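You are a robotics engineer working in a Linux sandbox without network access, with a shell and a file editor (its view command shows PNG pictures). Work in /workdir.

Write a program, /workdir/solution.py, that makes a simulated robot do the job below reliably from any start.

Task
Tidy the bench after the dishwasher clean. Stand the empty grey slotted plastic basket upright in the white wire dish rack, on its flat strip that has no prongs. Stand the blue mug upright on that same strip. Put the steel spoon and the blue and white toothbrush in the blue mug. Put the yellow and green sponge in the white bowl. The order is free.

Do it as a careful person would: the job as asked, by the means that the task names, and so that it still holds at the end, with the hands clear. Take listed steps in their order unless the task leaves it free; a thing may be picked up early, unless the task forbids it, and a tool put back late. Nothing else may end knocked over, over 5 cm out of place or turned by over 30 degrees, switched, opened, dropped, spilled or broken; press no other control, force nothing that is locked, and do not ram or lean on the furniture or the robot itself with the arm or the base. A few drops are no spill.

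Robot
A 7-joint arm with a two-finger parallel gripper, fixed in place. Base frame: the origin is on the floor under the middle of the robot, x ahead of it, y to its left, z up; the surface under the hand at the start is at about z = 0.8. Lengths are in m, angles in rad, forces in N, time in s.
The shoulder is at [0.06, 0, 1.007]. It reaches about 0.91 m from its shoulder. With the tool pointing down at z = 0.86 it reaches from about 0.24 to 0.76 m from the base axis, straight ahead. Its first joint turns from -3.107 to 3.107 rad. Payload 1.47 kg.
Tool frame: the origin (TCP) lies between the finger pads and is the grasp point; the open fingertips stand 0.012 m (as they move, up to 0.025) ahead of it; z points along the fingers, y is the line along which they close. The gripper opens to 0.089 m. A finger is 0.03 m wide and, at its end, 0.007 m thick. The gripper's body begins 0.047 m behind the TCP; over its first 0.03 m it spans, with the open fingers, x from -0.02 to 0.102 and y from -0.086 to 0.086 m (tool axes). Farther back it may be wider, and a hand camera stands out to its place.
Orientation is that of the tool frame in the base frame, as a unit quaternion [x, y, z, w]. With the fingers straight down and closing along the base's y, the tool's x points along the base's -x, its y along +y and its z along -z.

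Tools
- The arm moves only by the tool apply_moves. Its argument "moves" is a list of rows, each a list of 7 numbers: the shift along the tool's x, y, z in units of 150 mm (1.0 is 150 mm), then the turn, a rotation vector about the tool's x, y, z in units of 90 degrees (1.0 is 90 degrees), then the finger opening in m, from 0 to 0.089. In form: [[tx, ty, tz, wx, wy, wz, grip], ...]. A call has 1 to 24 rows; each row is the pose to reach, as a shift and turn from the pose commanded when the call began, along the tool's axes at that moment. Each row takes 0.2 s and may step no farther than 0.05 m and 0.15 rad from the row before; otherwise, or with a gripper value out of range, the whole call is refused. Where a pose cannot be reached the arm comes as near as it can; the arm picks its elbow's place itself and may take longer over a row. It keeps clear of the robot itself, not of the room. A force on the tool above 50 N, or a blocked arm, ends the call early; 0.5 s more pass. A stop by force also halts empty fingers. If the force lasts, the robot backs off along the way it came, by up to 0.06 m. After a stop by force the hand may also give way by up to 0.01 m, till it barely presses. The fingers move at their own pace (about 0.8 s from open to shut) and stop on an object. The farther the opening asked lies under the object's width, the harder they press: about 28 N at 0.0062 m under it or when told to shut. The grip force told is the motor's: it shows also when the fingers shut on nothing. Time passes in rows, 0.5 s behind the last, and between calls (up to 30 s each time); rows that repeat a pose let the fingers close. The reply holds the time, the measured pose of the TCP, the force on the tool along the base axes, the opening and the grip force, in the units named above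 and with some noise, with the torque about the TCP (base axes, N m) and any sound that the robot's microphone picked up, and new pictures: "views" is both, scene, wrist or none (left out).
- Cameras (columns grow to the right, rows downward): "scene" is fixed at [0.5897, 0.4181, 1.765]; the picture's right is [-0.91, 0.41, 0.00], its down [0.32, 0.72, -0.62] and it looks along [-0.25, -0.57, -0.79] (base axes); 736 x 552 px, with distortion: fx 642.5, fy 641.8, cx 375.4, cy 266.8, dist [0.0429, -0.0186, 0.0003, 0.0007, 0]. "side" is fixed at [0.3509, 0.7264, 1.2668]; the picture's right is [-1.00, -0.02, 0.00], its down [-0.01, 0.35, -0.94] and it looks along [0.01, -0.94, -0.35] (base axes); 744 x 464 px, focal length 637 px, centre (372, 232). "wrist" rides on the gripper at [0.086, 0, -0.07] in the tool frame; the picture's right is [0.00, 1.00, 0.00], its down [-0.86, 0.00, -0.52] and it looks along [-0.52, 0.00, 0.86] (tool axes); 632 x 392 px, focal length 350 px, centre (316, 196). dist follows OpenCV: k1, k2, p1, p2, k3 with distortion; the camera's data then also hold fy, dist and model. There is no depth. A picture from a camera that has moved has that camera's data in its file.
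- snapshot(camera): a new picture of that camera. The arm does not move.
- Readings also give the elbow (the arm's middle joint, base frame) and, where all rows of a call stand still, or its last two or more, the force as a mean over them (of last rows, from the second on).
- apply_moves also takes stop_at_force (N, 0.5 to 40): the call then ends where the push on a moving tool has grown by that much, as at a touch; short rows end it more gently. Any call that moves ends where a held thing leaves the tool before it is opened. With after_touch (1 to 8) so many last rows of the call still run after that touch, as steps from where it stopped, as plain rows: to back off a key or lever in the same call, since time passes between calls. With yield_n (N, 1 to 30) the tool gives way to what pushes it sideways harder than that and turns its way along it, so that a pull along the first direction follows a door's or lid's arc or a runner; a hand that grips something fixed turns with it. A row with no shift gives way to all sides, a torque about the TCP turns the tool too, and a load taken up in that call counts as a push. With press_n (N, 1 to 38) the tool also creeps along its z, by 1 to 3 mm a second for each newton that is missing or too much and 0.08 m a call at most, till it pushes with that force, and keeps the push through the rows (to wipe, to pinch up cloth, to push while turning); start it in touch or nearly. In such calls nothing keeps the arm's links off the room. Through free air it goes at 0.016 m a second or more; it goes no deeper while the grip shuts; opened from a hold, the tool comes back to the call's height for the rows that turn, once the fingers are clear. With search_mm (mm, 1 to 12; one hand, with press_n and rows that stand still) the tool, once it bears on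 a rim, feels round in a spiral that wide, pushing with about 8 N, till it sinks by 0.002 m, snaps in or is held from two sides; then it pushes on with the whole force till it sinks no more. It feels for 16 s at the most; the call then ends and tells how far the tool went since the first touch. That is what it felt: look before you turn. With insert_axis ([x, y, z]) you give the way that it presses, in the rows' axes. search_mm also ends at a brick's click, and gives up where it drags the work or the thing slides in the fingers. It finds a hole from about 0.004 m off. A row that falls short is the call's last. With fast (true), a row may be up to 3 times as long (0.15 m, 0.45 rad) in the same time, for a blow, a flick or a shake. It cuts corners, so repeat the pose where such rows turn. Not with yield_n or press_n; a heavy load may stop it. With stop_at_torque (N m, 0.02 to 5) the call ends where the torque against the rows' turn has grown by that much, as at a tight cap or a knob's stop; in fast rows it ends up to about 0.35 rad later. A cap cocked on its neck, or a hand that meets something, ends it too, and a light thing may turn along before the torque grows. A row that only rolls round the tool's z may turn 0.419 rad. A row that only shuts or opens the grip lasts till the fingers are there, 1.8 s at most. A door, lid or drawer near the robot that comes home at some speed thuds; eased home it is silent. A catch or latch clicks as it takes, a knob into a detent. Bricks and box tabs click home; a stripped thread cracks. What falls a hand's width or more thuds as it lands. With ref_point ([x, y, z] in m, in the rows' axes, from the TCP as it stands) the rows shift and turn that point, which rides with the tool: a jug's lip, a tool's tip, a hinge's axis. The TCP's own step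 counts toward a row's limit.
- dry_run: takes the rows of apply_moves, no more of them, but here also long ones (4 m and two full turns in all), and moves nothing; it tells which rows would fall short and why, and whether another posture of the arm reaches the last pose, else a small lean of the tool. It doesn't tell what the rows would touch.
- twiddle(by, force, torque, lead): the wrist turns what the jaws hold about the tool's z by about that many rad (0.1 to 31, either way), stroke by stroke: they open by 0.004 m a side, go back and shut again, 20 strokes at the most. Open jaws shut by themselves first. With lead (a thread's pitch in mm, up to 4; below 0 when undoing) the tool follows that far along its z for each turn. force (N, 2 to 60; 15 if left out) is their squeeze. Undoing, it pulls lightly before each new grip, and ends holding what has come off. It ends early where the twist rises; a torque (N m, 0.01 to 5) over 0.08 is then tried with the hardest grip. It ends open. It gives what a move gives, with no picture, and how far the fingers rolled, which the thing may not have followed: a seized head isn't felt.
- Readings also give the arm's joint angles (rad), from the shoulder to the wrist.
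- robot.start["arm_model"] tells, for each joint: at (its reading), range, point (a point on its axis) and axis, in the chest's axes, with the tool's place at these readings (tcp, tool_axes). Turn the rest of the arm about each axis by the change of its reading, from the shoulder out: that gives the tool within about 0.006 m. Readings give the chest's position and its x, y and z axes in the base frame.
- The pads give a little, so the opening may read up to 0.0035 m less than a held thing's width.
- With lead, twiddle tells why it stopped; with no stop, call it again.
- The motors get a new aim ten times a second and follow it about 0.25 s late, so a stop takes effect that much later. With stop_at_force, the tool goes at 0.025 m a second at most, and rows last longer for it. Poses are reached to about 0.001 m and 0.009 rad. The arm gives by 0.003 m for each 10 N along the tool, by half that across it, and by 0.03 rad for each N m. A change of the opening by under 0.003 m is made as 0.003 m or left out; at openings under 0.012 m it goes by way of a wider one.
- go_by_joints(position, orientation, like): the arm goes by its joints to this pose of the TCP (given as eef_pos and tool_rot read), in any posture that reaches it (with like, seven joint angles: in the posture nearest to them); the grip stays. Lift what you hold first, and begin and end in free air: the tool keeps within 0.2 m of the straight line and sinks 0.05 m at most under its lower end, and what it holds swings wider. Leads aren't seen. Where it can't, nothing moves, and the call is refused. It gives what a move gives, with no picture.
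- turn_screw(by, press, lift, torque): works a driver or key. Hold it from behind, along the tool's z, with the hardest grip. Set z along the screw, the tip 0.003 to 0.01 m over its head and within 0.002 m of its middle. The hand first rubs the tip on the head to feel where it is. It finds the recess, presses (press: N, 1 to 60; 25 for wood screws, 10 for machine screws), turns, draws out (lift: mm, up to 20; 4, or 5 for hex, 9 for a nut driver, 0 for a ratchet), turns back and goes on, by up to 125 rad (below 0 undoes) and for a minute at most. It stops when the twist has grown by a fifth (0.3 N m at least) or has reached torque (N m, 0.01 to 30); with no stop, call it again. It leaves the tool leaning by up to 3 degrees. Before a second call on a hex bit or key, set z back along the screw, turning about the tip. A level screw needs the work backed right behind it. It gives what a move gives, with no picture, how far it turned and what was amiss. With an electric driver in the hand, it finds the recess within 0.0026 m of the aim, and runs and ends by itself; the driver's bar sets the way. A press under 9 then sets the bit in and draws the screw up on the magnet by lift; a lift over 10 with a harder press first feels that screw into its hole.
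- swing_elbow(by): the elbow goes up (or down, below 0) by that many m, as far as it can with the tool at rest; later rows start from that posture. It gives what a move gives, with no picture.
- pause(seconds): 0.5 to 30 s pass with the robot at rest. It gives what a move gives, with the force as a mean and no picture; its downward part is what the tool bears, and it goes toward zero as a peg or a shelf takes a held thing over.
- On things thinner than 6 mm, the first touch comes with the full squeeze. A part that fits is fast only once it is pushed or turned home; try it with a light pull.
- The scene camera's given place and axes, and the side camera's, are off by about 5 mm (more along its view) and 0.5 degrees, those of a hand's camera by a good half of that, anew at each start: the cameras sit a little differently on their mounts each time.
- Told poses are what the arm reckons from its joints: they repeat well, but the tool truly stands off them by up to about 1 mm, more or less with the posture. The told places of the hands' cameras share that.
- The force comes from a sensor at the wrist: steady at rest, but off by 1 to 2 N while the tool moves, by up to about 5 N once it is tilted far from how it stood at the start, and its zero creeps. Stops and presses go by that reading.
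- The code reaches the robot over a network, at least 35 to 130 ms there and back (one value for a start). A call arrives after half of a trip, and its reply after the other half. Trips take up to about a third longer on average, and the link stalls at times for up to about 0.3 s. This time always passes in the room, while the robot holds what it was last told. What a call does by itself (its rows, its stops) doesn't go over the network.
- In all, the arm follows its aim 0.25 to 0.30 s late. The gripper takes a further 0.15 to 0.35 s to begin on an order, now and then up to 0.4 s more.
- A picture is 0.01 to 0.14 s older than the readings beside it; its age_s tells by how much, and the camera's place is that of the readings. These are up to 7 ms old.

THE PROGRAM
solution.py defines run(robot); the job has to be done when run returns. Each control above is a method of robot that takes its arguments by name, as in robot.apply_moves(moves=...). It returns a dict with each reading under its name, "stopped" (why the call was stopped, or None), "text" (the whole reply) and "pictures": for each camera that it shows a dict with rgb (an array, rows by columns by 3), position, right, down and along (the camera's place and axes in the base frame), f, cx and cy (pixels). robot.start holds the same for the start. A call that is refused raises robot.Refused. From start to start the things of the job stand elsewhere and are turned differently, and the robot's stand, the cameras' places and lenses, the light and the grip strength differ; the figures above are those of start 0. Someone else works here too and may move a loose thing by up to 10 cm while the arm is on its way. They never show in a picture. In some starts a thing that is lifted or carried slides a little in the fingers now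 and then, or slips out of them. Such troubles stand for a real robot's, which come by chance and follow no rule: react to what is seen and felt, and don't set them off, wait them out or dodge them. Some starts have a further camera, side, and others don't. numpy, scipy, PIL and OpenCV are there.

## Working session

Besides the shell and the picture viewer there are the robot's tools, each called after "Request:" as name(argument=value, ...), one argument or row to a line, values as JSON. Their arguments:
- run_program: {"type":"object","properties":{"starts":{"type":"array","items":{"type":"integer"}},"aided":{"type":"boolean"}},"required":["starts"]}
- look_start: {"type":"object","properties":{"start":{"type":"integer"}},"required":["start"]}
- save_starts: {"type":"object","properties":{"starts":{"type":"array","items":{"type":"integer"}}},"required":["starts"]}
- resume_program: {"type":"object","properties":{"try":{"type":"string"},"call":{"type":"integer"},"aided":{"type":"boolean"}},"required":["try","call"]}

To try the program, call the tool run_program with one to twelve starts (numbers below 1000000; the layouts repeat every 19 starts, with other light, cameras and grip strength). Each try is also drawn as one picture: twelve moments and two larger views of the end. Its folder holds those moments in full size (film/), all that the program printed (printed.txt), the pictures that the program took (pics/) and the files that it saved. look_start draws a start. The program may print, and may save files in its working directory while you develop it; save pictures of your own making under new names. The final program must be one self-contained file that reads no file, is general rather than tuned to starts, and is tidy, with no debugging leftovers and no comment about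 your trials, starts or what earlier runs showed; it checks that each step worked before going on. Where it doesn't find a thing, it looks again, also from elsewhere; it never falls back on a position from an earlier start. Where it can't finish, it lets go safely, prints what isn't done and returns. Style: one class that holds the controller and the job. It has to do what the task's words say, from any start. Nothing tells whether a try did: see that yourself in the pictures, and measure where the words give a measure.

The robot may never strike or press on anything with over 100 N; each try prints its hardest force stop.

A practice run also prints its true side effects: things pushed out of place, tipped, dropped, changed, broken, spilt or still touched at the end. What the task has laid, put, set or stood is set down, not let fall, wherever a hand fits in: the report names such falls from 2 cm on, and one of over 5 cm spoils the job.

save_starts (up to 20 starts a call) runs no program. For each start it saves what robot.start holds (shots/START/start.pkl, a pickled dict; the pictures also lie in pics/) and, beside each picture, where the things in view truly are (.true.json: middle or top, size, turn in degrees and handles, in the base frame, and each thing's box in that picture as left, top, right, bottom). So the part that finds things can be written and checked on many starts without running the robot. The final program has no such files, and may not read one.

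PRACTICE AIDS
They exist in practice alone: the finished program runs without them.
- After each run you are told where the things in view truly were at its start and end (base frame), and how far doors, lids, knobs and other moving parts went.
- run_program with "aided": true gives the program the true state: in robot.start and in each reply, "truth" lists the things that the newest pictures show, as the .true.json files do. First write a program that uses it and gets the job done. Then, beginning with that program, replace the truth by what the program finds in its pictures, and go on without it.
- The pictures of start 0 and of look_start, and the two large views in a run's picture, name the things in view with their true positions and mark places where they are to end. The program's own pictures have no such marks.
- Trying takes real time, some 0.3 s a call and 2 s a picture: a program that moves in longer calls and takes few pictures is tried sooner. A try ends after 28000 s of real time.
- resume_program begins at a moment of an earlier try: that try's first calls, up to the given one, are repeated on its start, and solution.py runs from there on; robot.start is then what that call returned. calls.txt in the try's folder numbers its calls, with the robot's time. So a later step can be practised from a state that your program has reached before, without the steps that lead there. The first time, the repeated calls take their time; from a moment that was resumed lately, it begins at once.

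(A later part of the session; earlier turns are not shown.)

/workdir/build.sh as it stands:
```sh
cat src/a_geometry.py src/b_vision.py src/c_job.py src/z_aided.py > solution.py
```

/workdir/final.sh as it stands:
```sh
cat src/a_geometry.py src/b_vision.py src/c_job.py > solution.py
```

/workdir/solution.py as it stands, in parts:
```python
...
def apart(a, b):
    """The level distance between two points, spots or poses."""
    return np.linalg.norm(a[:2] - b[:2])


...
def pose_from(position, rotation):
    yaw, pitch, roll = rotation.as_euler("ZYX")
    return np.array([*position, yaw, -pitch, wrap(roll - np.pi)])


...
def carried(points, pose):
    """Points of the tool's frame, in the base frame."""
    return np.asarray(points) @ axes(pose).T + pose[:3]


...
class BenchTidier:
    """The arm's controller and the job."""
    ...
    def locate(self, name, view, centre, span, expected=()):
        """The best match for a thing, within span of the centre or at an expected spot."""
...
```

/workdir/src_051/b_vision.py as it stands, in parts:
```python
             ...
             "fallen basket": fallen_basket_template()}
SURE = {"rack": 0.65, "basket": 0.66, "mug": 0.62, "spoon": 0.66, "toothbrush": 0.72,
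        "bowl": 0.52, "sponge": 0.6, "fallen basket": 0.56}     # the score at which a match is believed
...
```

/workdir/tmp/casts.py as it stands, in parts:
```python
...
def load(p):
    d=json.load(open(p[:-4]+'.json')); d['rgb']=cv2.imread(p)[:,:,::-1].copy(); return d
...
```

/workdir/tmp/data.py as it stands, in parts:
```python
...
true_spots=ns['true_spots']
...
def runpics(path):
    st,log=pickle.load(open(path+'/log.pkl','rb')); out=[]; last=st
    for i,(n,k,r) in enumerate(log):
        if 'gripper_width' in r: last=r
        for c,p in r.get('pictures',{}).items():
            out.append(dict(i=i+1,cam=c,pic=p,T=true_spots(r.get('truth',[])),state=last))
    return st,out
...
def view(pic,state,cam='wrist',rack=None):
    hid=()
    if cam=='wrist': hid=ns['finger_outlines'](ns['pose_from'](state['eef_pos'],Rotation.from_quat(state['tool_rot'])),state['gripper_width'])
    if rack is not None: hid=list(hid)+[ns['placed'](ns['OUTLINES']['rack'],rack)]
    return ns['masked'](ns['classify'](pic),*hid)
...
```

View /workdir/runs/053_start1056/film.png

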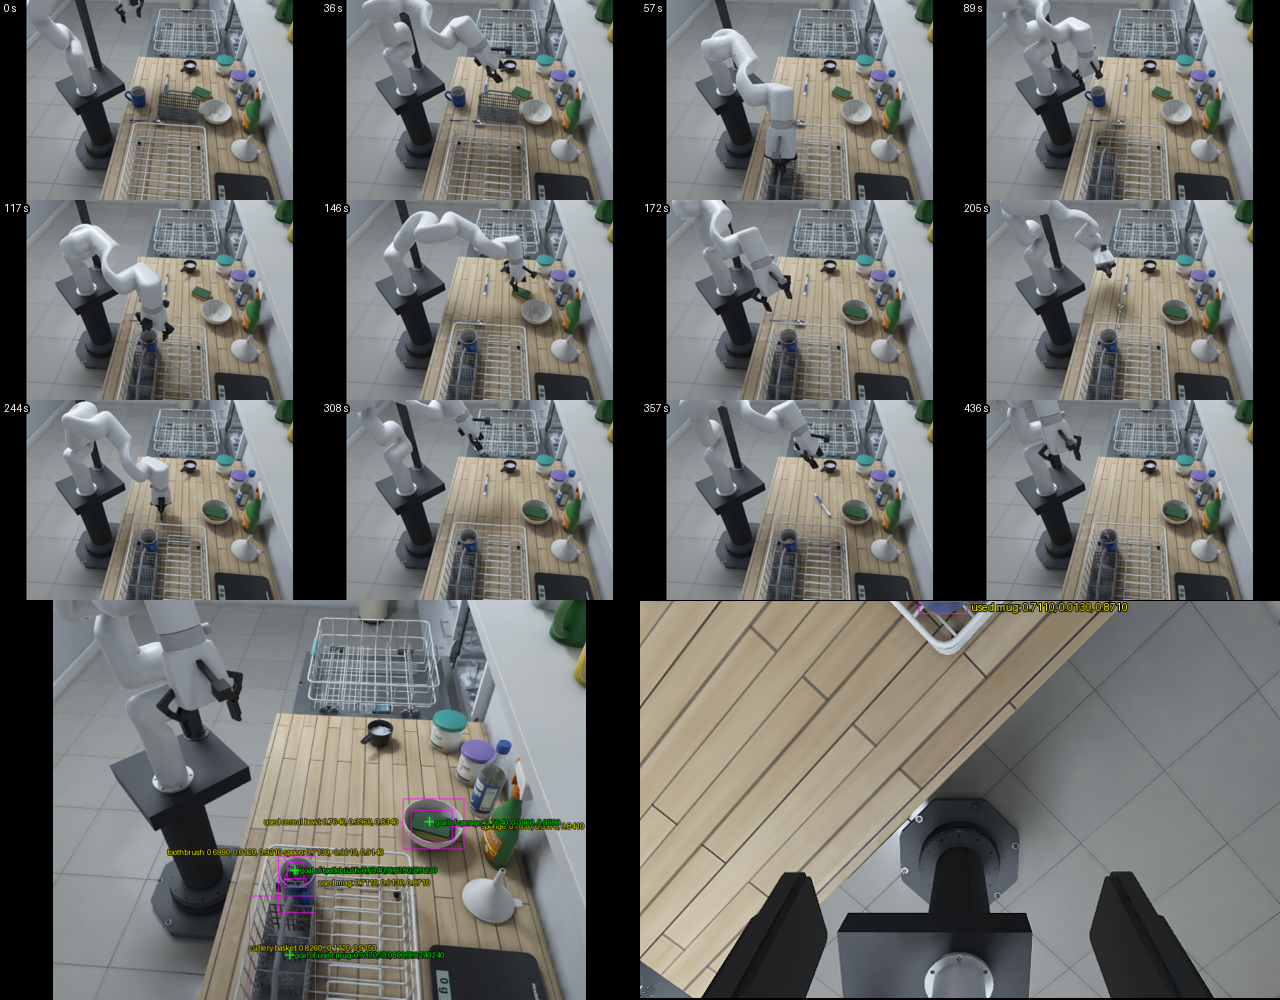

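```bash
cd /workdir && cat > tmp/false2.py <<'E'
import sys,os,time,pickle,glob; sys.path.insert(0,'/workdir'); sys.path.insert(0,'/workdir/tmp')
import cv2; cv2.setNumThreads(1)
from solution import *
import data
from multiprocessing import Pool
class R: pass
def one(d):
    st,pics=data.runpics(d); r=R(); r.start=st; j=BenchTidier(r); out=[]
    T=data.true_spots(st['truth']); rng=np.random.default_rng(0)
    for p in pics:
        T.update(p['T'])
        if p['cam']!='wrist' or not 1.09<p['state']['eef_pos'][2]<1.17 or 'rack' not in T: continue
        if p['state']['gripper_width']<.08: continue
        j.known={k:T[k] for k in ('rack','bowl') if k in T}
        v=data.view(p['pic'],p['state']); a=np.array(v['along']); c=np.array(v['position']); c=c+a*(.8-c[2])/a[2]
        if rng.random()<.45:
          for n in ('spoon','basket','sponge','toothbrush','mug','bowl'):
            cc=c+np.r_[rng.uniform(-.08,.08,2),0]
            sc,sp=j.locate(n,v,cc,.13)
            if n in T: out.append((n,sc,apart(sp,T[n]),d[5:],p['i'],sp,T[n][2]))
    return out
if __name__=='__main__':
    ds=[os.path.dirname(f) for f in sorted(glob.glob('runs/0[345]*/log.pkl')) if int(f[5:8]) in (36,47,49,50,53)]
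    res=[]
    with Pool(2) as P:
        for out in P.imap(one,ds): res+=out; pickle.dump(res,open('tmp/false2.pkl','wb'))
E
OMP_NUM_THREADS=1 OPENBLAS_NUM_THREADS=1 timeout 570 python3 tmp/false2.py; python3 - <<'E'
import pickle,numpy as np
r=pickle.load(open('/workdir/tmp/false2.pkl','rb'))
for n in ('spoon','basket','sponge','toothbrush','mug','bowl'):
    w=sorted([x for x in r if x[0]==n and x[2]>.09],key=lambda x:-x[1]); g=sorted([x for x in r if x[0]==n and x[2]<.015 and x[6]<.83],key=lambda x:x[1])
    print(n,len(w),'false',[(round(x[1],2),x[3],x[4],x[5][:2].round(2).tolist()) for x in w[:5]])
E
```

```text
spoon 252 false [(np.float64(0.54), '053_start1056', 192, [0.59, 0.33]), (np.float64(0.53), '047_start114', 37, [0.23, -0.6]), (np.float64(0.53), '036_start1046', 46, [0.39, 0.18]), (np.float64(0.53), '036_start1068', 203, [0.3, -0.53]), (np.float64(0.53), '050_start18', 47, [0.29, -0.12])]
basket 211 false [(np.float64(0.67), '047_start114', 191, [0.42, -0.47]), (np.float64(0.67), '049_start2', 107, [0.84, 0.18]), (np.float64(0.67), '050_start18', 319, [0.43, -0.47]), (np.float64(0.66), '036_start1049', 190, [0.44, -0.53]), (np.float64(0.66), '036_start92', 58, [0.44, -0.43])]
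sponge 247 false [(np.float64(0.23), '053_start1034', 73, [0.87, -0.25]), (np.float64(0.18), '036_start1060', 58, [0.5, -0.16]), (np.float64(0.18), '036_start1060', 134, [0.5, -0.15]), (np.float64(0.18), '036_start92', 228, [0.56, -0.39]), (np.float64(0.18), '049_start12', 14, [0.45, -0.42])]
toothbrush 304 false [(np.float64(0.56), '036_start1049', 38, [0.6, -0.97]), (np.float64(0.54), '036_start1007', 45, [0.37, -0.04]), (np.float64(0.5), '049_start17', 114, [0.45, -0.17]), (np.float64(0.49), '036_start94', 102, [0.38, -0.32]), (np.float64(0.48), '036_start1060', 112, [0.41, 0.08])]
mug 189 false [(np.float64(0.58), '036_start1049', 38, [0.59, -0.93]), (np.float64(0.48), '050_start15', 40, [0.6, -0.49]), (np.float64(0.43), '036_start1049', 110, [0.76, -0.23]), (np.float64(0.43), '036_start1068', 85, [0.76, -0.24]), (np.float64(0.42), '036_start92', 101, [0.89, -0.09])]
bowl 274 false [(np.float64(0.45), '053_start135', 71, [0.66, 0.08]), (np.float64(0.44), '047_start115', 67, [0.63, 0.05]), (np.float64(0.44), '036_start94', 99, [0.39, -0.47]), (np.float64(0.44), '050_start18', 242, [0.37, -0.46]), (np.float64(0.44), '050_start18', 75, [0.37, -0.46])]
```

```bash
cd /workdir && sed -i 's/"mug": 0.62, "spoon": 0.66,/"mug": 0.62, "spoon": 0.62,/' src/b_vision.py && grep -n '^SURE' -A1 src/b_vision.py && sh final.sh && python3 -c "import solution" && awk 'length>104' solution.py | head
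```

```text
177:SURE = {"rack": 0.65, "basket": 0.66, "mug": 0.62, "spoon": 0.62, "toothbrush": 0.72,
178-        "bowl": 0.52, "sponge": 0.6, "fallen basket": 0.56}     # the score at which a match is believed
    return template((BLUE, 0.8, ring(0.0395, MUG_HEIGHT - 0.001)), (BLUE, -0.8, ring(0.031, MUG_HEIGHT)),
```

Request:
run_program(
  starts=[145,146,147,148,149,150,151,152,153,154,155,156],
  aided=false,
)

```text
start 145: the program ran to its end; ended at 323 s after 170 calls; force stops 0; side effects: none; picture: runs/054_start145/film.png
truly, at the start (base frame, m): cutlery basket middle [0.542, -0.259, 0.9], turned -89.0 degrees; drainer top [0.407, -0.62, 0.824], turned -90.0 degrees; used mug middle [0.419, -0.084, 0.847], turned 22.0 degrees; spoon middle [0.37, -0.318, 0.809], turned 0.0 degrees; toothbrush middle [0.369, -0.231, 0.809], turned 1.0 degrees; sponge middle [0.662, -0.063, 0.816]; used cereal bowl middle [0.72, -0.26, 0.834], turned -90.0 degrees
truly, at the end (base frame, m): cutlery basket middle [0.406, -0.677, 0.915], turned 180.0 degrees; drainer top [0.407, -0.62, 0.824], turned -90.0 degrees; used mug middle [0.42, -0.49, 0.871], turned -45.0 degrees; spoon middle [0.402, -0.504, 0.907], turned 76.0 degrees; toothbrush middle [0.411, -0.488, 0.919], turned -94.0 degrees; sponge middle [0.715, -0.257, 0.841]; used cereal bowl middle [0.72, -0.26, 0.834], turned -90.0 degrees; measuring cup middle [0.574, 0.107, 0.828], turned -125.0 degrees
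truly, parts that move: spray bottle trigger turns from 0 (shut) to 20 (open) degrees: -0 at the start, -0 to -0 on the way, -0 at the end; kitchen scale tare button slides from 0 (shut) to 2 (open) mm: -0 at the start, -0 to -0 on the way, -0 at the end; left bench drawer slides from 0 (shut) to 420 (open) mm: 0 at the start, 0 to 0 on the way, 0 at the end; right bench drawer slides from 0 (shut) to 420 (open) mm: 0 at the start, 0 to 0 on the way, 0 at the end

start 146: the program ran to its end; ended at 352 s after 189 calls; force stops 0; side effects: none; picture: runs/054_start146/film.png
truly, at the start (base frame, m): cutlery basket middle [0.587, 0.373, 0.891], turned -50.0 degrees; drainer top [0.761, 0.026, 0.824], turned -45.0 degrees; used mug middle [0.404, 0.409, 0.847], turned 4.0 degrees; spoon middle [0.52, 0.215, 0.809], turned 41.0 degrees; toothbrush middle [0.336, 0.296, 0.808], turned -47.0 degrees; sponge middle [0.541, 0.533, 0.816]; used cereal bowl middle [0.728, 0.502, 0.834], turned -45.0 degrees
truly, at the end (base frame, m): cutlery basket middle [0.791, -0.003, 0.915], turned -134.0 degrees; drainer top [0.761, 0.026, 0.824], turned -45.0 degrees; used mug middle [0.679, 0.123, 0.871], turned -19.0 degrees; spoon middle [0.687, 0.118, 0.907], turned 149.0 degrees; toothbrush middle [0.67, 0.123, 0.919], turned -40.0 degrees; sponge middle [0.724, 0.502, 0.841]; used cereal bowl middle [0.728, 0.502, 0.834], turned -45.0 degrees
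truly, parts that move: kitchen scale tare button slides from 0 (shut) to 2 (open) mm: -0 at the start, -0 to -0 on the way, -0 at the end; spray bottle trigger turns from 0 (shut) to 20 (open) degrees: -0 at the start, -0 to -0 on the way, -0 at the end; left bench drawer slides from 0 (shut) to 420 (open) mm: 0 at the start, 0 to 0 on the way, 0 at the end; right bench drawer slides from 0 (shut) to 420 (open) mm: 0 at the start, 0 to 0 on the way, 0 at the end

start 147: the program ran to its end; ended at 389 s after 199 calls; force stops 0; side effects: none; picture: runs/054_start147/film.png
truly, at the start (base frame, m): cutlery basket middle [0.623, 0.196, 0.891], turned -50.0 degrees; drainer top [0.797, -0.15, 0.824], turned -45.0 degrees; used mug middle [0.441, 0.294, 0.847], turned 77.0 degrees; spoon middle [0.555, 0.038, 0.809], turned 41.0 degrees; toothbrush middle [0.438, 0.133, 0.808], turned 45.0 degrees; sponge middle [0.642, 0.466, 0.816]; used cereal bowl middle [0.764, 0.326, 0.834], turned -45.0 degrees
truly, at the end (base frame, m): cutlery basket middle [0.828, -0.178, 0.915], turned -134.0 degrees; drainer top [0.797, -0.15, 0.824], turned -45.0 degrees; used mug middle [0.715, -0.049, 0.871], turned -1.0 degrees; spoon middle [0.706, -0.074, 0.907], turned 113.0 degrees; toothbrush middle [0.706, -0.055, 0.919], turned -51.0 degrees; sponge middle [0.758, 0.326, 0.841]; used cereal bowl middle [0.764, 0.326, 0.834], turned -45.0 degrees
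truly, parts that move: spray bottle trigger turns from 0 (shut) to 20 (open) degrees: -0 at the start, -0 to -0 on the way, -0 at the end; kitchen scale tare button slides from 0 (shut) to 2 (open) mm: -0 at the start, -0 to -0 on the way, -0 at the end

start 148: the program ran to its end; ended at 356 s after 174 calls; force stops 0; side effects: none; picture: runs/054_start148/film.png
truly, at the start (base frame, m): cutlery basket middle [0.579, 0.148, 0.891], turned -95.0 degrees; drainer top [0.47, -0.228, 0.824], turned -86.0 degrees; used mug middle [0.435, 0.449, 0.847], turned 96.0 degrees; spoon middle [0.419, 0.084, 0.809], turned -4.0 degrees; toothbrush middle [0.29, 0.211, 0.808], turned -86.0 degrees; sponge middle [0.556, 0.332, 0.816]; used cereal bowl middle [0.77, 0.14, 0.834], turned -90.0 degrees; dish rack middle [0.553, -0.222, 0.863], turned -86.0 degrees
truly, at the end (base frame, m): cutlery basket middle [0.463, -0.166, 0.915], turned -176.0 degrees; drainer top [0.47, -0.228, 0.824], turned -86.0 degrees; used mug middle [0.484, -0.333, 0.871], turned 60.0 degrees; spoon middle [0.502, -0.348, 0.907], turned 180.0 degrees; toothbrush middle [0.486, -0.349, 0.92], turned -1.0 degrees; sponge middle [0.771, 0.14, 0.841]; used cereal bowl middle [0.77, 0.14, 0.834], turned -90.0 degrees; dish rack middle [0.553, -0.222, 0.863], turned -86.0 degrees
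truly, parts that move: kitchen scale tare button slides from 0 (shut) to 2 (open) mm: -0 at the start, -0 to -0 on the way, -0 at the end; spray bottle trigger turns from 0 (shut) to 20 (open) degrees: -0 at the start, -0 to -0 on the way, -0 at the end; left bench drawer slides from 0 (shut) to 420 (open) mm: 0 at the start, 0 to 0 on the way, 0 at the end; right bench drawer slides from 0 (shut) to 420 (open) mm: 0 at the start, 0 to 0 on the way, 0 at the end

start 149: the program ran to its end; ended at 354 s after 175 calls; force stops 0; side effects: none; picture: runs/054_start149/film.png
truly, at the start (base frame, m): cutlery basket middle [0.529, -0.202, 0.891], turned -95.0 degrees; drainer top [0.407, -0.57, 0.824], turned -90.0 degrees; used mug middle [0.368, -0.001, 0.847], turned -108.0 degrees; spoon middle [0.369, -0.266, 0.809], turned -4.0 degrees; toothbrush middle [0.259, -0.094, 0.808], turned -108.0 degrees; sponge middle [0.741, 0.001, 0.816]; used cereal bowl middle [0.72, -0.21, 0.834], turned -90.0 degrees; measuring cup middle [0.574, 0.157, 0.828], turned -125.0 degrees
truly, at the end (base frame, m): cutlery basket middle [0.405, -0.609, 0.915], turned 179.0 degrees; drainer top [0.407, -0.57, 0.824], turned -90.0 degrees; used mug middle [0.414, -0.444, 0.871], turned -69.0 degrees; spoon middle [0.396, -0.452, 0.907], turned 71.0 degrees; toothbrush middle [0.41, -0.437, 0.919], turned -91.0 degrees; sponge middle [0.714, -0.208, 0.842]; used cereal bowl middle [0.72, -0.21, 0.834], turned -90.0 degrees; measuring cup middle [0.574, 0.157, 0.828], turned -125.0 degrees; lid middle [0.87, -0.1, 1.027], turned -90.0 degrees; mug middle [0.83, -0.15, 1.427], turned -140.0 degrees
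truly, parts that move: kitchen scale tare button slides from 0 (shut) to 2 (open) mm: -0 at the start, -0 to -0 on the way, -0 at the end; spray bottle trigger turns from 0 (shut) to 20 (open) degrees: -0 at the start, -0 to -0 on the way, -0 at the end; left bench drawer slides from 0 (shut) to 420 (open) mm: 0 at the start, 0 to 0 on the way, 0 at the end

start 150: the program ran to its end; ended at 462 s after 245 calls; force stops 0; side effects: none; picture: runs/054_start150/film.png
truly, at the start (base frame, m): cutlery basket middle [0.529, -0.152, 0.891], turned -95.0 degrees; drainer top [0.407, -0.52, 0.824], turned -90.0 degrees; used mug middle [0.296, -0.049, 0.847], turned -98.0 degrees; spoon middle [0.369, -0.216, 0.809], turned -4.0 degrees; toothbrush middle [0.296, -0.154, 0.808], turned -9.0 degrees; sponge middle [0.628, 0.037, 0.816]; used cereal bowl middle [0.72, -0.16, 0.834], turned -90.0 degrees; measuring cup middle [0.574, 0.207, 0.828], turned -125.0 degrees
truly, at the end (base frame, m): cutlery basket middle [0.406, -0.565, 0.915], turned -180.0 degrees; used mug middle [0.415, -0.393, 0.871], turned -63.0 degrees; spoon middle [0.405, -0.407, 0.909], turned 86.0 degrees; toothbrush middle [0.404, -0.39, 0.916], turned -98.0 degrees; sponge middle [0.719, -0.161, 0.841]; used cereal bowl middle [0.72, -0.16, 0.834], turned -90.0 degrees; lid middle [0.87, -0.05, 1.027], turned -90.0 degrees; measuring cup middle [0.574, 0.207, 0.828], turned -125.0 degrees
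truly, parts that move: kitchen scale tare button slides from 0 (shut) to 2 (open) mm: -0 at the start, -0 to -0 on the way, -0 at the end; spray bottle trigger turns from 0 (shut) to 20 (open) degrees: -0 at the start, -0 to -0 on the way, -0 at the end; left bench drawer slides from 0 (shut) to 420 (open) mm: 0 at the start, 0 to 0 on the way, 0 at the end; right bench drawer slides from 0 (shut) to 420 (open) mm: 0 at the start, 0 to 0 on the way, 0 at the end

start 151: the program ran to its end; ended at 339 s after 172 calls; force stops 0; side effects: none; picture: runs/054_start151/film.png
truly, at the start (base frame, m): cutlery basket middle [0.529, -0.252, 0.891], turned -95.0 degrees; drainer top [0.407, -0.62, 0.824], turned -90.0 degrees; used mug middle [0.352, 0.038, 0.847], turned 55.0 degrees; spoon middle [0.369, -0.316, 0.809], turned -4.0 degrees; toothbrush middle [0.288, -0.123, 0.808], turned 14.0 degrees; sponge middle [0.581, -0.067, 0.816]; used cereal bowl middle [0.72, -0.26, 0.834], turned -90.0 degrees
truly, at the end (base frame, m): cutlery basket middle [0.41, -0.662, 0.915], turned 180.0 degrees; used mug middle [0.423, -0.494, 0.871], turned -47.0 degrees; spoon middle [0.408, -0.508, 0.907], turned 81.0 degrees; toothbrush middle [0.414, -0.492, 0.918], turned -92.0 degrees; sponge middle [0.717, -0.258, 0.841]; used cereal bowl middle [0.72, -0.26, 0.834], turned -90.0 degrees; measuring cup middle [0.576, 0.107, 0.828], turned -122.0 degrees
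truly, parts that move: kitchen scale tare button slides from 0 (shut) to 2 (open) mm: -0 at the start, -0 to -0 on the way, -0 at the end; spray bottle trigger turns from 0 (shut) to 20 (open) degrees: -0 at the start, -0 to -0 on the way, -0 at the end; left bench drawer slides from 0 (shut) to 420 (open) mm: 0 at the start, 0 to 0 on the way, 0 at the end; right bench drawer slides from 0 (shut) to 420 (open) mm: 0 at the start, 0 to 0 on the way, 0 at the end

start 152: the program ran to its end; ended at 389 s after 203 calls; force stops 0; side effects: none; picture: runs/054_start152/film.png
truly, at the start (base frame, m): cutlery basket middle [0.529, -0.202, 0.891], turned -95.0 degrees; drainer top [0.407, -0.57, 0.824], turned -90.0 degrees; used mug middle [0.349, 0.114, 0.847], turned -55.0 degrees; spoon middle [0.369, -0.266, 0.809], turned -4.0 degrees; toothbrush middle [0.309, -0.174, 0.808], turned -27.0 degrees; sponge middle [0.558, -0.043, 0.816]; used cereal bowl middle [0.718, -0.065, 0.834], turned 175.0 degrees; measuring cup middle [0.574, 0.157, 0.828], turned -125.0 degrees; baking soda lid middle [0.8, 0.18, 0.895], turned -90.0 degrees
truly, at the end (base frame, m): cutlery basket middle [0.406, -0.612, 0.915], turned -180.0 degrees; drainer top [0.407, -0.57, 0.824], turned -90.0 degrees; used mug middle [0.415, -0.445, 0.871], turned -64.0 degrees; spoon middle [0.415, -0.456, 0.908], turned 118.0 degrees; toothbrush middle [0.408, -0.441, 0.916], turned -91.0 degrees; sponge middle [0.713, -0.063, 0.841]; used cereal bowl middle [0.718, -0.065, 0.834], turned 175.0 degrees; measuring cup middle [0.574, 0.157, 0.828], turned -125.0 degrees; lid middle [0.87, -0.1, 1.027], turned -90.0 degrees
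truly, parts that move: kitchen scale tare button slides from 0 (shut) to 2 (open) mm: -0 at the start, -0 to -0 on the way, -0 at the end; spray bottle trigger turns from 0 (shut) to 20 (open) degrees: -0 at the start, -0 to -0 on the way, -0 at the end; left bench drawer slides from 0 (shut) to 420 (open) mm: 0 at the start, 0 to 0 on the way, 0 at the end; right bench drawer slides from 0 (shut) to 420 (open) mm: 0 at the start, 0 to 0 on the way, 0 at the end

start 153: the program ran to its end; ended at 344 s after 184 calls; force stops 0; side effects: none; picture: runs/054_start153/film.png
truly, at the start (base frame, m): cutlery basket middle [0.588, 0.302, 0.891], turned -50.0 degrees; drainer top [0.761, -0.045, 0.824], turned -45.0 degrees; used mug middle [0.22, 0.321, 0.847], turned -85.0 degrees; spoon middle [0.52, 0.144, 0.809], turned 41.0 degrees; toothbrush middle [0.386, 0.184, 0.808], turned -44.0 degrees; sponge middle [0.535, 0.523, 0.816]; used cereal bowl middle [0.726, 0.466, 0.834], turned -45.0 degrees
truly, at the end (base frame, m): cutlery basket middle [0.792, -0.072, 0.915], turned -135.0 degrees; drainer top [0.761, -0.045, 0.824], turned -45.0 degrees; used mug middle [0.679, 0.048, 0.871], turned -27.0 degrees; spoon middle [0.679, 0.034, 0.907], turned 126.0 degrees; toothbrush middle [0.672, 0.051, 0.919], turned -43.0 degrees; sponge middle [0.72, 0.463, 0.842]; used cereal bowl middle [0.726, 0.466, 0.834], turned -45.0 degrees
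truly, parts that move: kitchen scale tare button slides from 0 (shut) to 2 (open) mm: -0 at the start, -0 to -0 on the way, -0 at the end; spray bottle trigger turns from 0 (shut) to 20 (open) degrees: -0 at the start, -0 to -0 on the way, -0 at the end

start 154: the program ran to its end; ended at 334 s after 169 calls; force stops 0; side effects: none; picture: runs/054_start154/film.png
truly, at the start (base frame, m): cutlery basket middle [0.623, 0.337, 0.891], turned -50.0 degrees; drainer top [0.797, -0.009, 0.824], turned -45.0 degrees; used mug middle [0.281, 0.442, 0.847], turned -5.0 degrees; spoon middle [0.555, 0.179, 0.809], turned 41.0 degrees; toothbrush middle [0.451, 0.204, 0.808], turned 71.0 degrees; sponge middle [0.578, 0.451, 0.816]; used cereal bowl middle [0.763, 0.467, 0.834], turned -45.0 degrees
truly, at the end (base frame, m): cutlery basket middle [0.826, -0.034, 0.915], turned -135.0 degrees; drainer top [0.797, -0.009, 0.824], turned -45.0 degrees; used mug middle [0.714, 0.088, 0.871], turned -21.0 degrees; spoon middle [0.708, 0.069, 0.907], turned 120.0 degrees; toothbrush middle [0.721, 0.097, 0.915], turned -27.0 degrees; sponge middle [0.771, 0.474, 0.844]; used cereal bowl middle [0.762, 0.468, 0.834], turned -45.0 degrees
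truly, parts that move: spray bottle trigger turns from 0 (shut) to 20 (open) degrees: -0 at the start, -0 to -0 on the way, -0 at the end; left bench drawer slides from 0 (shut) to 420 (open) mm: 0 at the start, 0 to 0 on the way, 0 at the end; kitchen scale tare button slides from 0 (shut) to 2 (open) mm: -0 at the start, -0 to -0 on the way, -0 at the end

start 155: the program ran to its end; ended at 355 s after 186 calls; force stops 0; side effects: none; picture: runs/054_start155/film.png
truly, at the start (base frame, m): cutlery basket middle [0.552, 0.337, 0.891], turned -50.0 degrees; drainer top [0.726, -0.009, 0.824], turned -45.0 degrees; used mug middle [0.201, 0.445, 0.847], turned -97.0 degrees; spoon middle [0.484, 0.179, 0.809], turned 41.0 degrees; toothbrush middle [0.376, 0.39, 0.808], turned 67.0 degrees; sponge middle [0.552, 0.556, 0.816]; used cereal bowl middle [0.693, 0.467, 0.834], turned -45.0 degrees; measuring cup middle [0.33, 0.623, 0.828], turned -80.0 degrees; lid middle [0.721, 0.651, 1.027], turned -45.0 degrees
truly, at the end (base frame, m): cutlery basket middle [0.757, -0.037, 0.915], turned -135.0 degrees; used mug middle [0.636, 0.1, 0.871], turned -21.0 degrees; spoon middle [0.631, 0.082, 0.907], turned 120.0 degrees; toothbrush middle [0.643, 0.11, 0.915], turned -26.0 degrees; sponge middle [0.687, 0.465, 0.841]; used cereal bowl middle [0.693, 0.467, 0.834], turned -45.0 degrees
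truly, parts that move: kitchen scale tare button slides from 0 (shut) to 2 (open) mm: -0 at the start, -0 to -0 on the way, -0 at the end; spray bottle trigger turns from 0 (shut) to 20 (open) degrees: -0 at the start, -0 to -0 on the way, -0 at the end

start 156: the program ran to its end; ended at 336 s after 171 calls; force stops 0; side effects: none; picture: runs/054_start156/film.png
truly, at the start (base frame, m): cutlery basket middle [0.529, -0.302, 0.891], turned -95.0 degrees; drainer top [0.407, -0.67, 0.824], turned -90.0 degrees; used mug middle [0.323, -0.04, 0.847], turned -75.0 degrees; spoon middle [0.369, -0.366, 0.809], turned -4.0 degrees; toothbrush middle [0.287, -0.189, 0.808], turned 11.0 degrees; sponge middle [0.586, -0.184, 0.816]; used cereal bowl middle [0.74, -0.229, 0.834], turned -83.0 degrees
truly, at the end (base frame, m): cutlery basket middle [0.409, -0.709, 0.915], turned -180.0 degrees; drainer top [0.407, -0.67, 0.824], turned -90.0 degrees; used mug middle [0.414, -0.55, 0.871], turned -75.0 degrees; spoon middle [0.407, -0.561, 0.907], turned 78.0 degrees; toothbrush middle [0.415, -0.545, 0.918], turned -92.0 degrees; sponge middle [0.742, -0.23, 0.841]; used cereal bowl middle [0.74, -0.229, 0.834], turned -83.0 degrees; measuring cup middle [0.574, 0.057, 0.828], turned -125.0 degrees; baking soda lid middle [0.8, 0.08, 0.895], turned -90.0 degrees
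truly, parts that move: spray bottle trigger turns from 0 (shut) to 20 (open) degrees: -0 at the start, -0 to -0 on the way, -0 at the end; left bench drawer slides from 0 (shut) to 420 (open) mm: 0 at the start, 0 to 0 on the way, 0 at the end; right bench drawer slides from 0 (shut) to 420 (open) mm: 0 at the start, 0 to 0 on the way, 0 at the end; kitchen scale tare button slides from 0 (shut) to 2 (open) mm: -0 at the start, -0 to -0 on the way, -0 at the end
```

```bash
cd /workdir && rm -rf src_054 && cp -r src src_054 && cp solution.py tmp/solution_054.py; for d in runs/054_*; do echo "$d printed=[$(cat $d/printed.txt)] pauses=$(grep pause $d/calls.txt | awk '{printf "%s@%ss ",$1,$2}') calls=$(wc -l < $d/calls.txt)"; done
```

```text
runs/054_start145 printed=[] pauses= calls=170
runs/054_start146 printed=[] pauses=102@203.4s  calls=189
runs/054_start147 printed=[] pauses= calls=199
runs/054_start148 printed=[] pauses= calls=174
runs/054_start149 printed=[] pauses= calls=175
runs/054_start150 printed=[] pauses=109@221.6s 131@266.7s 183@359.6s  calls=245
runs/054_start151 printed=[] pauses= calls=172
runs/054_start152 printed=[] pauses=118@242.9s  calls=203
runs/054_start153 printed=[] pauses= calls=184
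runs/054_start154 printed=[] pauses= calls=169
runs/054_start155 printed=[] pauses= calls=186
runs/054_start156 printed=[] pauses= calls=171
```

View /workdir/runs/054_start151/film.png

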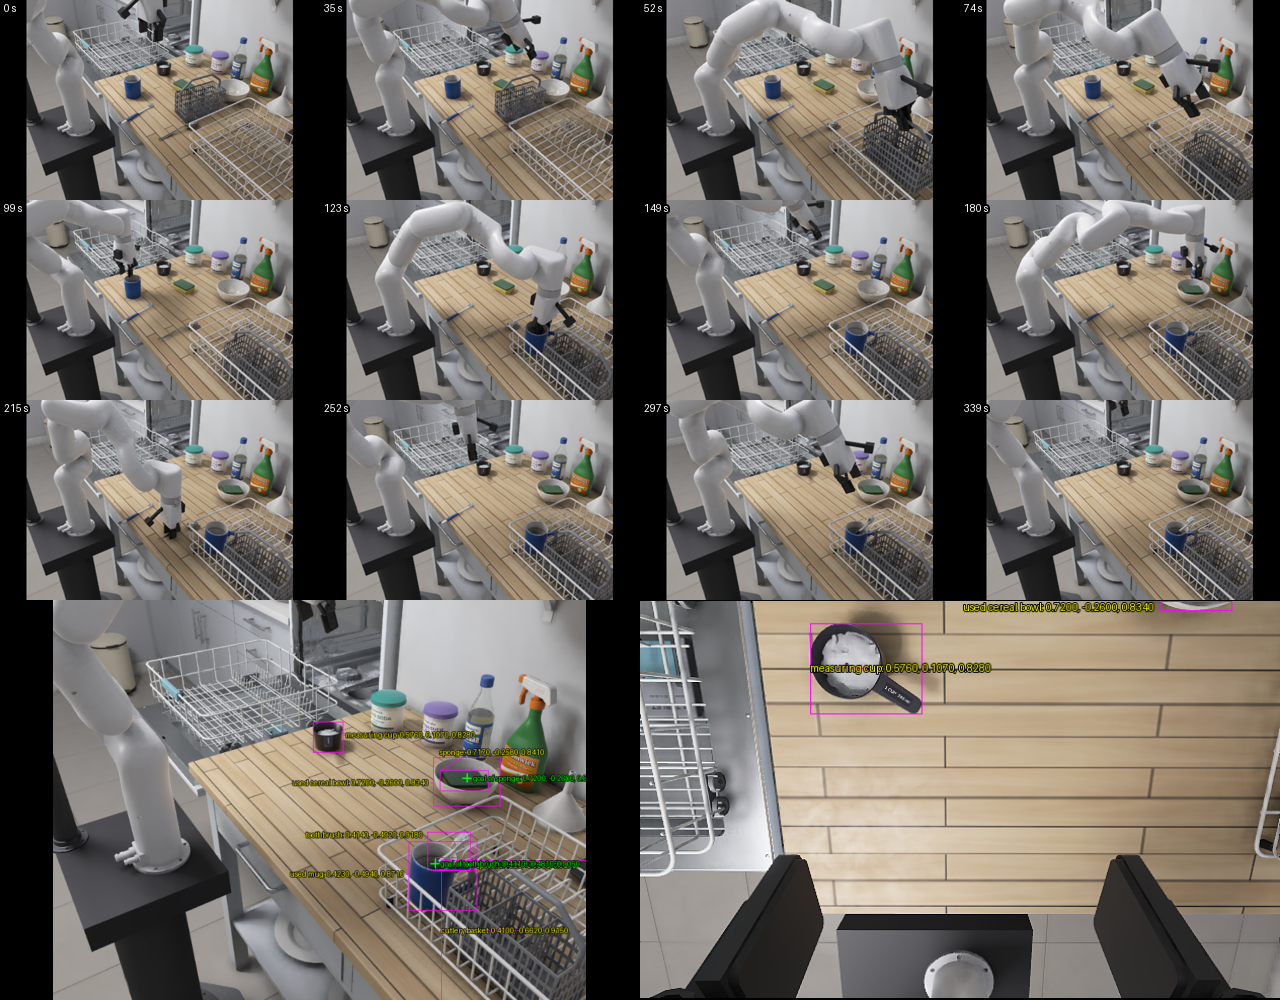

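```bash
cd /workdir && sh build.sh
```

```text
(no output)
```

Request:
run_program(
  starts=[151,150],
  aided=true,
)

```text
start 151: the program ran to its end; ended at 353 s after 185 calls; force stops 0; side effects: none; picture: runs/055_start151/film.png
truly, at the start (base frame, m): cutlery basket middle [0.529, -0.252, 0.891], turned -95.0 degrees; drainer top [0.407, -0.62, 0.824], turned -90.0 degrees; used mug middle [0.352, 0.038, 0.847], turned 55.0 degrees; spoon middle [0.369, -0.316, 0.809], turned -4.0 degrees; toothbrush middle [0.288, -0.123, 0.808], turned 14.0 degrees; sponge middle [0.581, -0.067, 0.816]; used cereal bowl middle [0.72, -0.26, 0.834], turned -90.0 degrees
truly, at the end (base frame, m): cutlery basket middle [0.409, -0.663, 0.915], turned 180.0 degrees; drainer top [0.407, -0.62, 0.824], turned -90.0 degrees; used mug middle [0.422, -0.494, 0.871], turned -48.0 degrees; spoon middle [0.403, -0.507, 0.907], turned 75.0 degrees; toothbrush middle [0.414, -0.491, 0.918], turned -92.0 degrees; sponge middle [0.718, -0.259, 0.841]; used cereal bowl middle [0.72, -0.26, 0.834], turned -90.0 degrees; measuring cup middle [0.576, 0.107, 0.828], turned -123.0 degrees
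truly, parts that move: kitchen scale tare button slides from 0 (shut) to 2 (open) mm: -0 at the start, -0 to -0 on the way, -0 at the end; spray bottle trigger turns from 0 (shut) to 20 (open) degrees: -0 at the start, -0 to -0 on the way, -0 at the end; left bench drawer slides from 0 (shut) to 420 (open) mm: 0 at the start, 0 to 0 on the way, 0 at the end; right bench drawer slides from 0 (shut) to 420 (open) mm: 0 at the start, 0 to 0 on the way, 0 at the end

start 150: the program ran to its end; ended at 424 s after 236 calls; force stops 0; side effects: none; picture: runs/055_start150/film.png
truly, at the start (base frame, m): cutlery basket middle [0.529, -0.152, 0.891], turned -95.0 degrees; drainer top [0.407, -0.52, 0.824], turned -90.0 degrees; used mug middle [0.296, -0.049, 0.847], turned -98.0 degrees; spoon middle [0.369, -0.216, 0.809], turned -4.0 degrees; toothbrush middle [0.296, -0.154, 0.808], turned -9.0 degrees; sponge middle [0.628, 0.037, 0.816]; used cereal bowl middle [0.72, -0.16, 0.834], turned -90.0 degrees; measuring cup middle [0.574, 0.207, 0.828], turned -125.0 degrees
truly, at the end (base frame, m): cutlery basket middle [0.405, -0.565, 0.915], turned 180.0 degrees; used mug middle [0.415, -0.394, 0.871], turned -62.0 degrees; spoon middle [0.396, -0.404, 0.907], turned 73.0 degrees; toothbrush middle [0.406, -0.39, 0.919], turned -97.0 degrees; sponge middle [0.719, -0.16, 0.841]; used cereal bowl middle [0.72, -0.16, 0.834], turned -90.0 degrees; lid middle [0.87, -0.05, 1.027], turned -90.0 degrees; measuring cup middle [0.574, 0.207, 0.828], turned -125.0 degrees
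truly, parts that move: kitchen scale tare button slides from 0 (shut) to 2 (open) mm: -0 at the start, -0 to -0 on the way, -0 at the end; spray bottle trigger turns from 0 (shut) to 20 (open) degrees: -0 at the start, -0 to -0 on the way, -0 at the end; left bench drawer slides from 0 (shut) to 420 (open) mm: 0 at the start, 0 to 0 on the way, 0 at the end; right bench drawer slides from 0 (shut) to 420 (open) mm: 0 at the start, 0 to 0 on the way, 0 at the end
```

```bash
cd /workdir && sh final.sh && python3 - <<'E'
import pickle,glob
d=sorted(glob.glob('runs/*_start151'))[-1]; print(d)
s,log=pickle.load(open(d+'/log.pkl','rb')); last=None
for i,(n,k,r) in enumerate(log):
    for t in r.get('truth') or []:
        if t['name']=='measuring cup' and n=='snapshot':
            cur=(t['centre'],t['yaw']); print(i+1,cur,'<--' if last and cur!=last else ''); last=cur
E
grep -E "TROUBLE|grip|release|sponge" runs/055_start151/debug.txt | cut -c1-170; echo; grep -E "TROUBLE|grip|seat" runs/055_start150/debug.txt | cut -c1-170
```

```text
runs/055_start151
15 ([0.574, 0.107, 0.828], -125.0) 
22 ([0.574, 0.107, 0.828], -125.0) 
25 ([0.574, 0.107, 0.828], -125.0) 
27 ([0.574, 0.107, 0.828], -125.0) 
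49 ([0.574, 0.107, 0.828], -125.0) 
52 ([0.574, 0.107, 0.828], -125.0) 
54 ([0.574, 0.107, 0.828], -125.0) 
78 ([0.574, 0.107, 0.828], -125.0) 
81 ([0.574, 0.107, 0.828], -125.0) 
83 ([0.574, 0.107, 0.828], -125.0) 
138 ([0.574, 0.107, 0.828], -125.0) 
140 ([0.574, 0.107, 0.828], -125.0) 
[0 t=0] match sponge 0.7 0.71 [ 0.568 -0.038  0.8    0.275] err 32mm -85deg z=1.21
[29 t=61] grip basket 0.0096 28.0
[33 t=72] release basket [ 0.41  -0.664  0.995 -1.571  0.524  0.   ]
[56 t=120] grip mug 0.0081 27.8
[61 t=137] release mug [ 0.444 -0.475  0.902 -1.397 -0.002 -0.004]
[78 t=166] match sponge 0.13 1.00 [ 0.586 -0.068  0.8    1.81 ] err 6mm 3deg z=1.10
[81 t=171] match sponge 0.13 1.00 [ 0.579 -0.069  0.8    1.759] err 3mm -0deg z=0.95
[83 t=175] match sponge 0.13 0.93 [ 0.58  -0.062  0.8    1.759] err 5mm -0deg z=0.88
[85 t=180] grip sponge 0.0445 8.7
[88 t=190] feel sponge False [ 0.    -0.001  0.002] [1.2, -0.4, 1.7] 0.0439
[88 t=190] release sponge [ 0.715 -0.257  0.859 -0.372  0.088 -0.004]
[97 t=200] match sponge 0.13 1.00 [ 0.725 -0.26   0.825  2.755] err 7mm 1deg z=1.10
[115 t=230] grip spoon 0.0112 27.8
[122 t=248] release spoon [ 0.414 -0.488  0.963 -1.645  1.258  0.009]
[143 t=281] grip toothbrush 0.0099 27.7
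[150 t=300] release toothbrush [ 0.413 -0.486  0.957 -1.631  1.19  -0.007]
[176 t=340] match sponge 0.13 1.00 [ 0.723 -0.262  0.825  2.708] err 5mm -2deg z=1.10

[30 t=61] grip basket 0.0096 27.9
[57 t=117] grip mug 0.0076 28.0
[86 t=175] grip sponge 0.0444 7.9
[117 t=229] grip spoon 0.0108 27.4
[119 t=234] TROUBLE the spoon slipped from the fingers | None [ 0.478 -0.052  0.963 -1.408  1.039 -0.005]
[142 t=270] grip spoon 0.0108 28.2
[145 t=278] seat spoon 0mm 0deg true (array([-0.034, -0.   ,  0.016]), 82) 0.0108
[171 t=320] grip toothbrush 0.0103 28.2
[173 t=324] TROUBLE the toothbrush slipped from the fingers | None [ 0.47  -0.063  0.873 -0.923  0.004 -0.003]
[194 t=355] grip toothbrush 0.0103 27.8
[197 t=363] seat toothbrush 2mm 3deg true (array([-0.031,  0.   ,  0.017]), 81) 0.0103
```

```bash
cd /workdir && cat > tmp/cup.py <<'E'
import pickle,sys; sys.path.insert(0,'/workdir')
from solution import *
np.set_printoptions(precision=3,suppress=True,linewidth=160)
s,log=pickle.load(open('runs/055_start151/log.pkl','rb'))
cup=[t for n,k,r in log for t in r.get('truth') or [] if t['name']=='measuring cup']; print(cup[0])
st=s
for i,(n,k,r) in enumerate(log):
    if 142<=i+1<=149 and n=='apply_moves':
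        p0=np.array(st['eef_pos']); R0=Rotation.from_quat(st['tool_rot'])
        for row in k['moves']:
            row=np.array(row); p=pose_from(p0+R0.apply(row[:3]*.15),R0*Rotation.from_rotvec(row[3:6]*np.pi/2))
            if i+1 in (144,145): print(i+1,p,'head',carried([.062,0,.019],p),'tail',carried([-.128,0,.019],p),'cam',carried([.105,0,-.058],p))
    if 'eef_pos' in r: st=r
E
python3 tmp/cup.py
```

```text
{'name': 'measuring cup', 'centre': [0.574, 0.107, 0.828], 'size': [0.14, 0.081, 0.055], 'yaw': -125.0, 'tilt': 0, 'foot_top_z': [0.8, 0.855], 'handles': [[0.548, 0.069, 0.852]]}
144 [ 0.325 -0.117  0.845  0.257 -0.     0.   ] head [ 0.385 -0.101  0.826] tail [ 0.201 -0.15   0.826] cam [ 0.426 -0.09   0.903]
144 [ 0.344 -0.112  0.849  0.125 -0.     0.   ] head [ 0.405 -0.105  0.83 ] tail [ 0.217 -0.128  0.83 ] cam [ 0.448 -0.099  0.907]
144 [ 0.363 -0.106  0.853 -0.007 -0.     0.   ] head [ 0.425 -0.107  0.834] tail [ 0.235 -0.105  0.834] cam [ 0.468 -0.107  0.911]
144 [ 0.382 -0.099  0.856 -0.139 -0.     0.   ] head [ 0.443 -0.108  0.837] tail [ 0.255 -0.081  0.837] cam [ 0.486 -0.114  0.914]
144 [ 0.401 -0.09   0.86  -0.271 -0.     0.   ] head [ 0.461 -0.107  0.841] tail [ 0.278 -0.056  0.841] cam [ 0.502 -0.119  0.918]
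144 [ 0.42  -0.08   0.864 -0.404 -0.     0.   ] head [ 0.477 -0.105  0.845] tail [ 0.302 -0.03   0.845] cam [ 0.516 -0.122  0.922]
144 [ 0.438 -0.069  0.868 -0.536 -0.     0.   ] head [ 0.491 -0.101  0.849] tail [ 0.328 -0.004  0.849] cam [ 0.528 -0.123  0.926]
144 [ 0.456 -0.056  0.872 -0.668 -0.     0.   ] head [ 0.505 -0.095  0.853] tail [0.356 0.023 0.853] cam [ 0.539 -0.121  0.93 ]
144 [ 0.474 -0.042  0.876 -0.8   -0.     0.   ] head [ 0.517 -0.087  0.857] tail [0.384 0.049 0.857] cam [ 0.547 -0.118  0.934]
144 [ 0.482 -0.035  0.887 -0.781  0.127  0.   ] head [ 0.527 -0.08   0.876] tail [0.394 0.053 0.852] cam [ 0.551 -0.103  0.958]
144 [ 0.49  -0.028  0.898 -0.762  0.254  0.   ] head [ 0.537 -0.072  0.895] tail [0.404 0.055 0.847] cam [ 0.553 -0.088  0.98 ]
144 [ 0.498 -0.02   0.909 -0.743  0.381  0.   ] head [ 0.546 -0.063  0.914] tail [0.416 0.056 0.844] cam [ 0.554 -0.071  1.002]
144 [ 0.506 -0.012  0.92  -0.724  0.508  0.   ] head [ 0.554 -0.054  0.934] tail [0.429 0.056 0.841] cam [ 0.554 -0.054  1.022]
144 [ 0.514 -0.003  0.931 -0.704  0.635  0.   ] head [ 0.561 -0.043  0.953] tail [0.444 0.056 0.84 ] cam [ 0.552 -0.036  1.04 ]
144 [ 0.522  0.006  0.942 -0.685  0.762  0.   ] head [ 0.567 -0.031  0.971] tail [0.46  0.056 0.84 ] cam [ 0.55  -0.017  1.057]
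144 [ 0.529  0.015  0.953 -0.666  0.889  0.   ] head [ 0.571 -0.019  0.99 ] tail [0.477 0.055 0.842] cam [0.546 0.002 1.072]
144 [ 0.536  0.024  0.965 -0.647  1.015  0.   ] head [ 0.575 -0.006  1.007] tail [0.495 0.055 0.846] cam [0.541 0.02  1.084]
144 [ 0.544  0.034  0.976 -0.628  1.142  0.   ] head [0.578 0.008 1.024] tail [0.515 0.055 0.851] cam [0.536 0.039 1.095]
144 [ 0.55   0.043  0.987 -0.609  1.269 -0.   ] head [0.58  0.022 1.04 ] tail [0.534 0.055 0.859] cam [0.531 0.057 1.104]
144 [ 0.557  0.054  0.998 -0.59   1.396  0.   ] head [0.582 0.037 1.056] tail [0.554 0.056 0.869] cam [0.525 0.075 1.111]
144 [ 0.564  0.03   1.005 -0.639  1.396  0.   ] head [0.587 0.012 1.063] tail [0.561 0.032 0.876] cam [0.533 0.053 1.118]
144 [ 0.569  0.005  1.012 -0.687  1.396  0.   ] head [ 0.592 -0.013  1.07 ] tail [0.567 0.008 0.883] cam [0.539 0.03  1.125]
144 [ 0.574 -0.019  1.019 -0.735  1.396  0.   ] head [ 0.595 -0.039  1.077] tail [ 0.571 -0.017  0.889] cam [0.545 0.007 1.132]
144 [ 0.577 -0.045  1.026 -0.784  1.396  0.   ] head [ 0.598 -0.065  1.084] tail [ 0.574 -0.042  0.896] cam [ 0.549 -0.017  1.139]
145 [ 0.578 -0.07   1.033 -0.832  1.396  0.   ] head [ 0.598 -0.092  1.091] tail [ 0.576 -0.068  0.903] cam [ 0.552 -0.041  1.146]
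145 [ 0.579 -0.096  1.04  -0.88   1.396  0.   ] head [ 0.598 -0.119  1.097] tail [ 0.577 -0.093  0.91 ] cam [ 0.554 -0.066  1.153]
145 [ 0.578 -0.122  1.047 -0.929  1.396  0.   ] head [ 0.596 -0.146  1.104] tail [ 0.576 -0.119  0.917] cam [ 0.555 -0.091  1.16 ]
145 [ 0.576 -0.148  1.054 -0.977  1.396  0.   ] head [ 0.593 -0.173  1.111] tail [ 0.574 -0.145  0.924] cam [ 0.555 -0.116  1.167]
145 [ 0.573 -0.174  1.061 -1.025  1.396  0.   ] head [ 0.588 -0.2    1.118] tail [ 0.571 -0.171  0.931] cam [ 0.553 -0.141  1.174]
145 [ 0.568 -0.201  1.068 -1.074  1.396  0.   ] head [ 0.582 -0.227  1.125] tail [ 0.567 -0.198  0.938] cam [ 0.55  -0.167  1.181]
145 [ 0.562 -0.227  1.074 -1.122  1.396  0.   ] head [ 0.575 -0.254  1.132] tail [ 0.561 -0.224  0.945] cam [ 0.545 -0.192  1.188]
145 [ 0.555 -0.253  1.081 -1.17   1.396  0.   ] head [ 0.566 -0.28   1.139] tail [ 0.553 -0.25   0.952] cam [ 0.54  -0.217  1.195]
145 [ 0.546 -0.279  1.088 -1.219  1.396  0.   ] head [ 0.556 -0.307  1.146] tail [ 0.545 -0.276  0.959] cam [ 0.533 -0.242  1.202]
145 [ 0.536 -0.304  1.088 -1.265  1.396  0.   ] head [ 0.545 -0.332  1.146] tail [ 0.535 -0.3    0.959] cam [ 0.525 -0.267  1.202]
145 [ 0.525 -0.328  1.088 -1.312  1.396 -0.   ] head [ 0.533 -0.357  1.146] tail [ 0.524 -0.325  0.959] cam [ 0.515 -0.291  1.202]
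145 [ 0.513 -0.352  1.088 -1.358  1.396  0.   ] head [ 0.519 -0.381  1.146] tail [ 0.512 -0.349  0.959] cam [ 0.505 -0.314  1.202]
145 [ 0.5   -0.376  1.088 -1.405  1.396 -0.   ] head [ 0.504 -0.405  1.146] tail [ 0.499 -0.372  0.959] cam [ 0.493 -0.337  1.202]
145 [ 0.485 -0.399  1.088 -1.452  1.396  0.   ] head [ 0.488 -0.428  1.146] tail [ 0.484 -0.395  0.959] cam [ 0.48  -0.36   1.202]
145 [ 0.469 -0.421  1.088 -1.498  1.396  0.   ] head [ 0.471 -0.451  1.146] tail [ 0.469 -0.418  0.959] cam [ 0.466 -0.383  1.202]
145 [ 0.452 -0.443  1.088 -1.545  1.396  0.   ] head [ 0.453 -0.473  1.146] tail [ 0.452 -0.44   0.959] cam [ 0.451 -0.404  1.202]
145 [ 0.434 -0.465  1.088 -1.591  1.396 -0.   ] head [ 0.433 -0.494  1.146] tail [ 0.434 -0.461  0.959] cam [ 0.434 -0.426  1.202]
145 [ 0.414 -0.485  1.088 -1.638  1.396  0.   ] head [ 0.412 -0.514  1.146] tail [ 0.414 -0.482  0.959] cam [ 0.417 -0.446  1.202]
```

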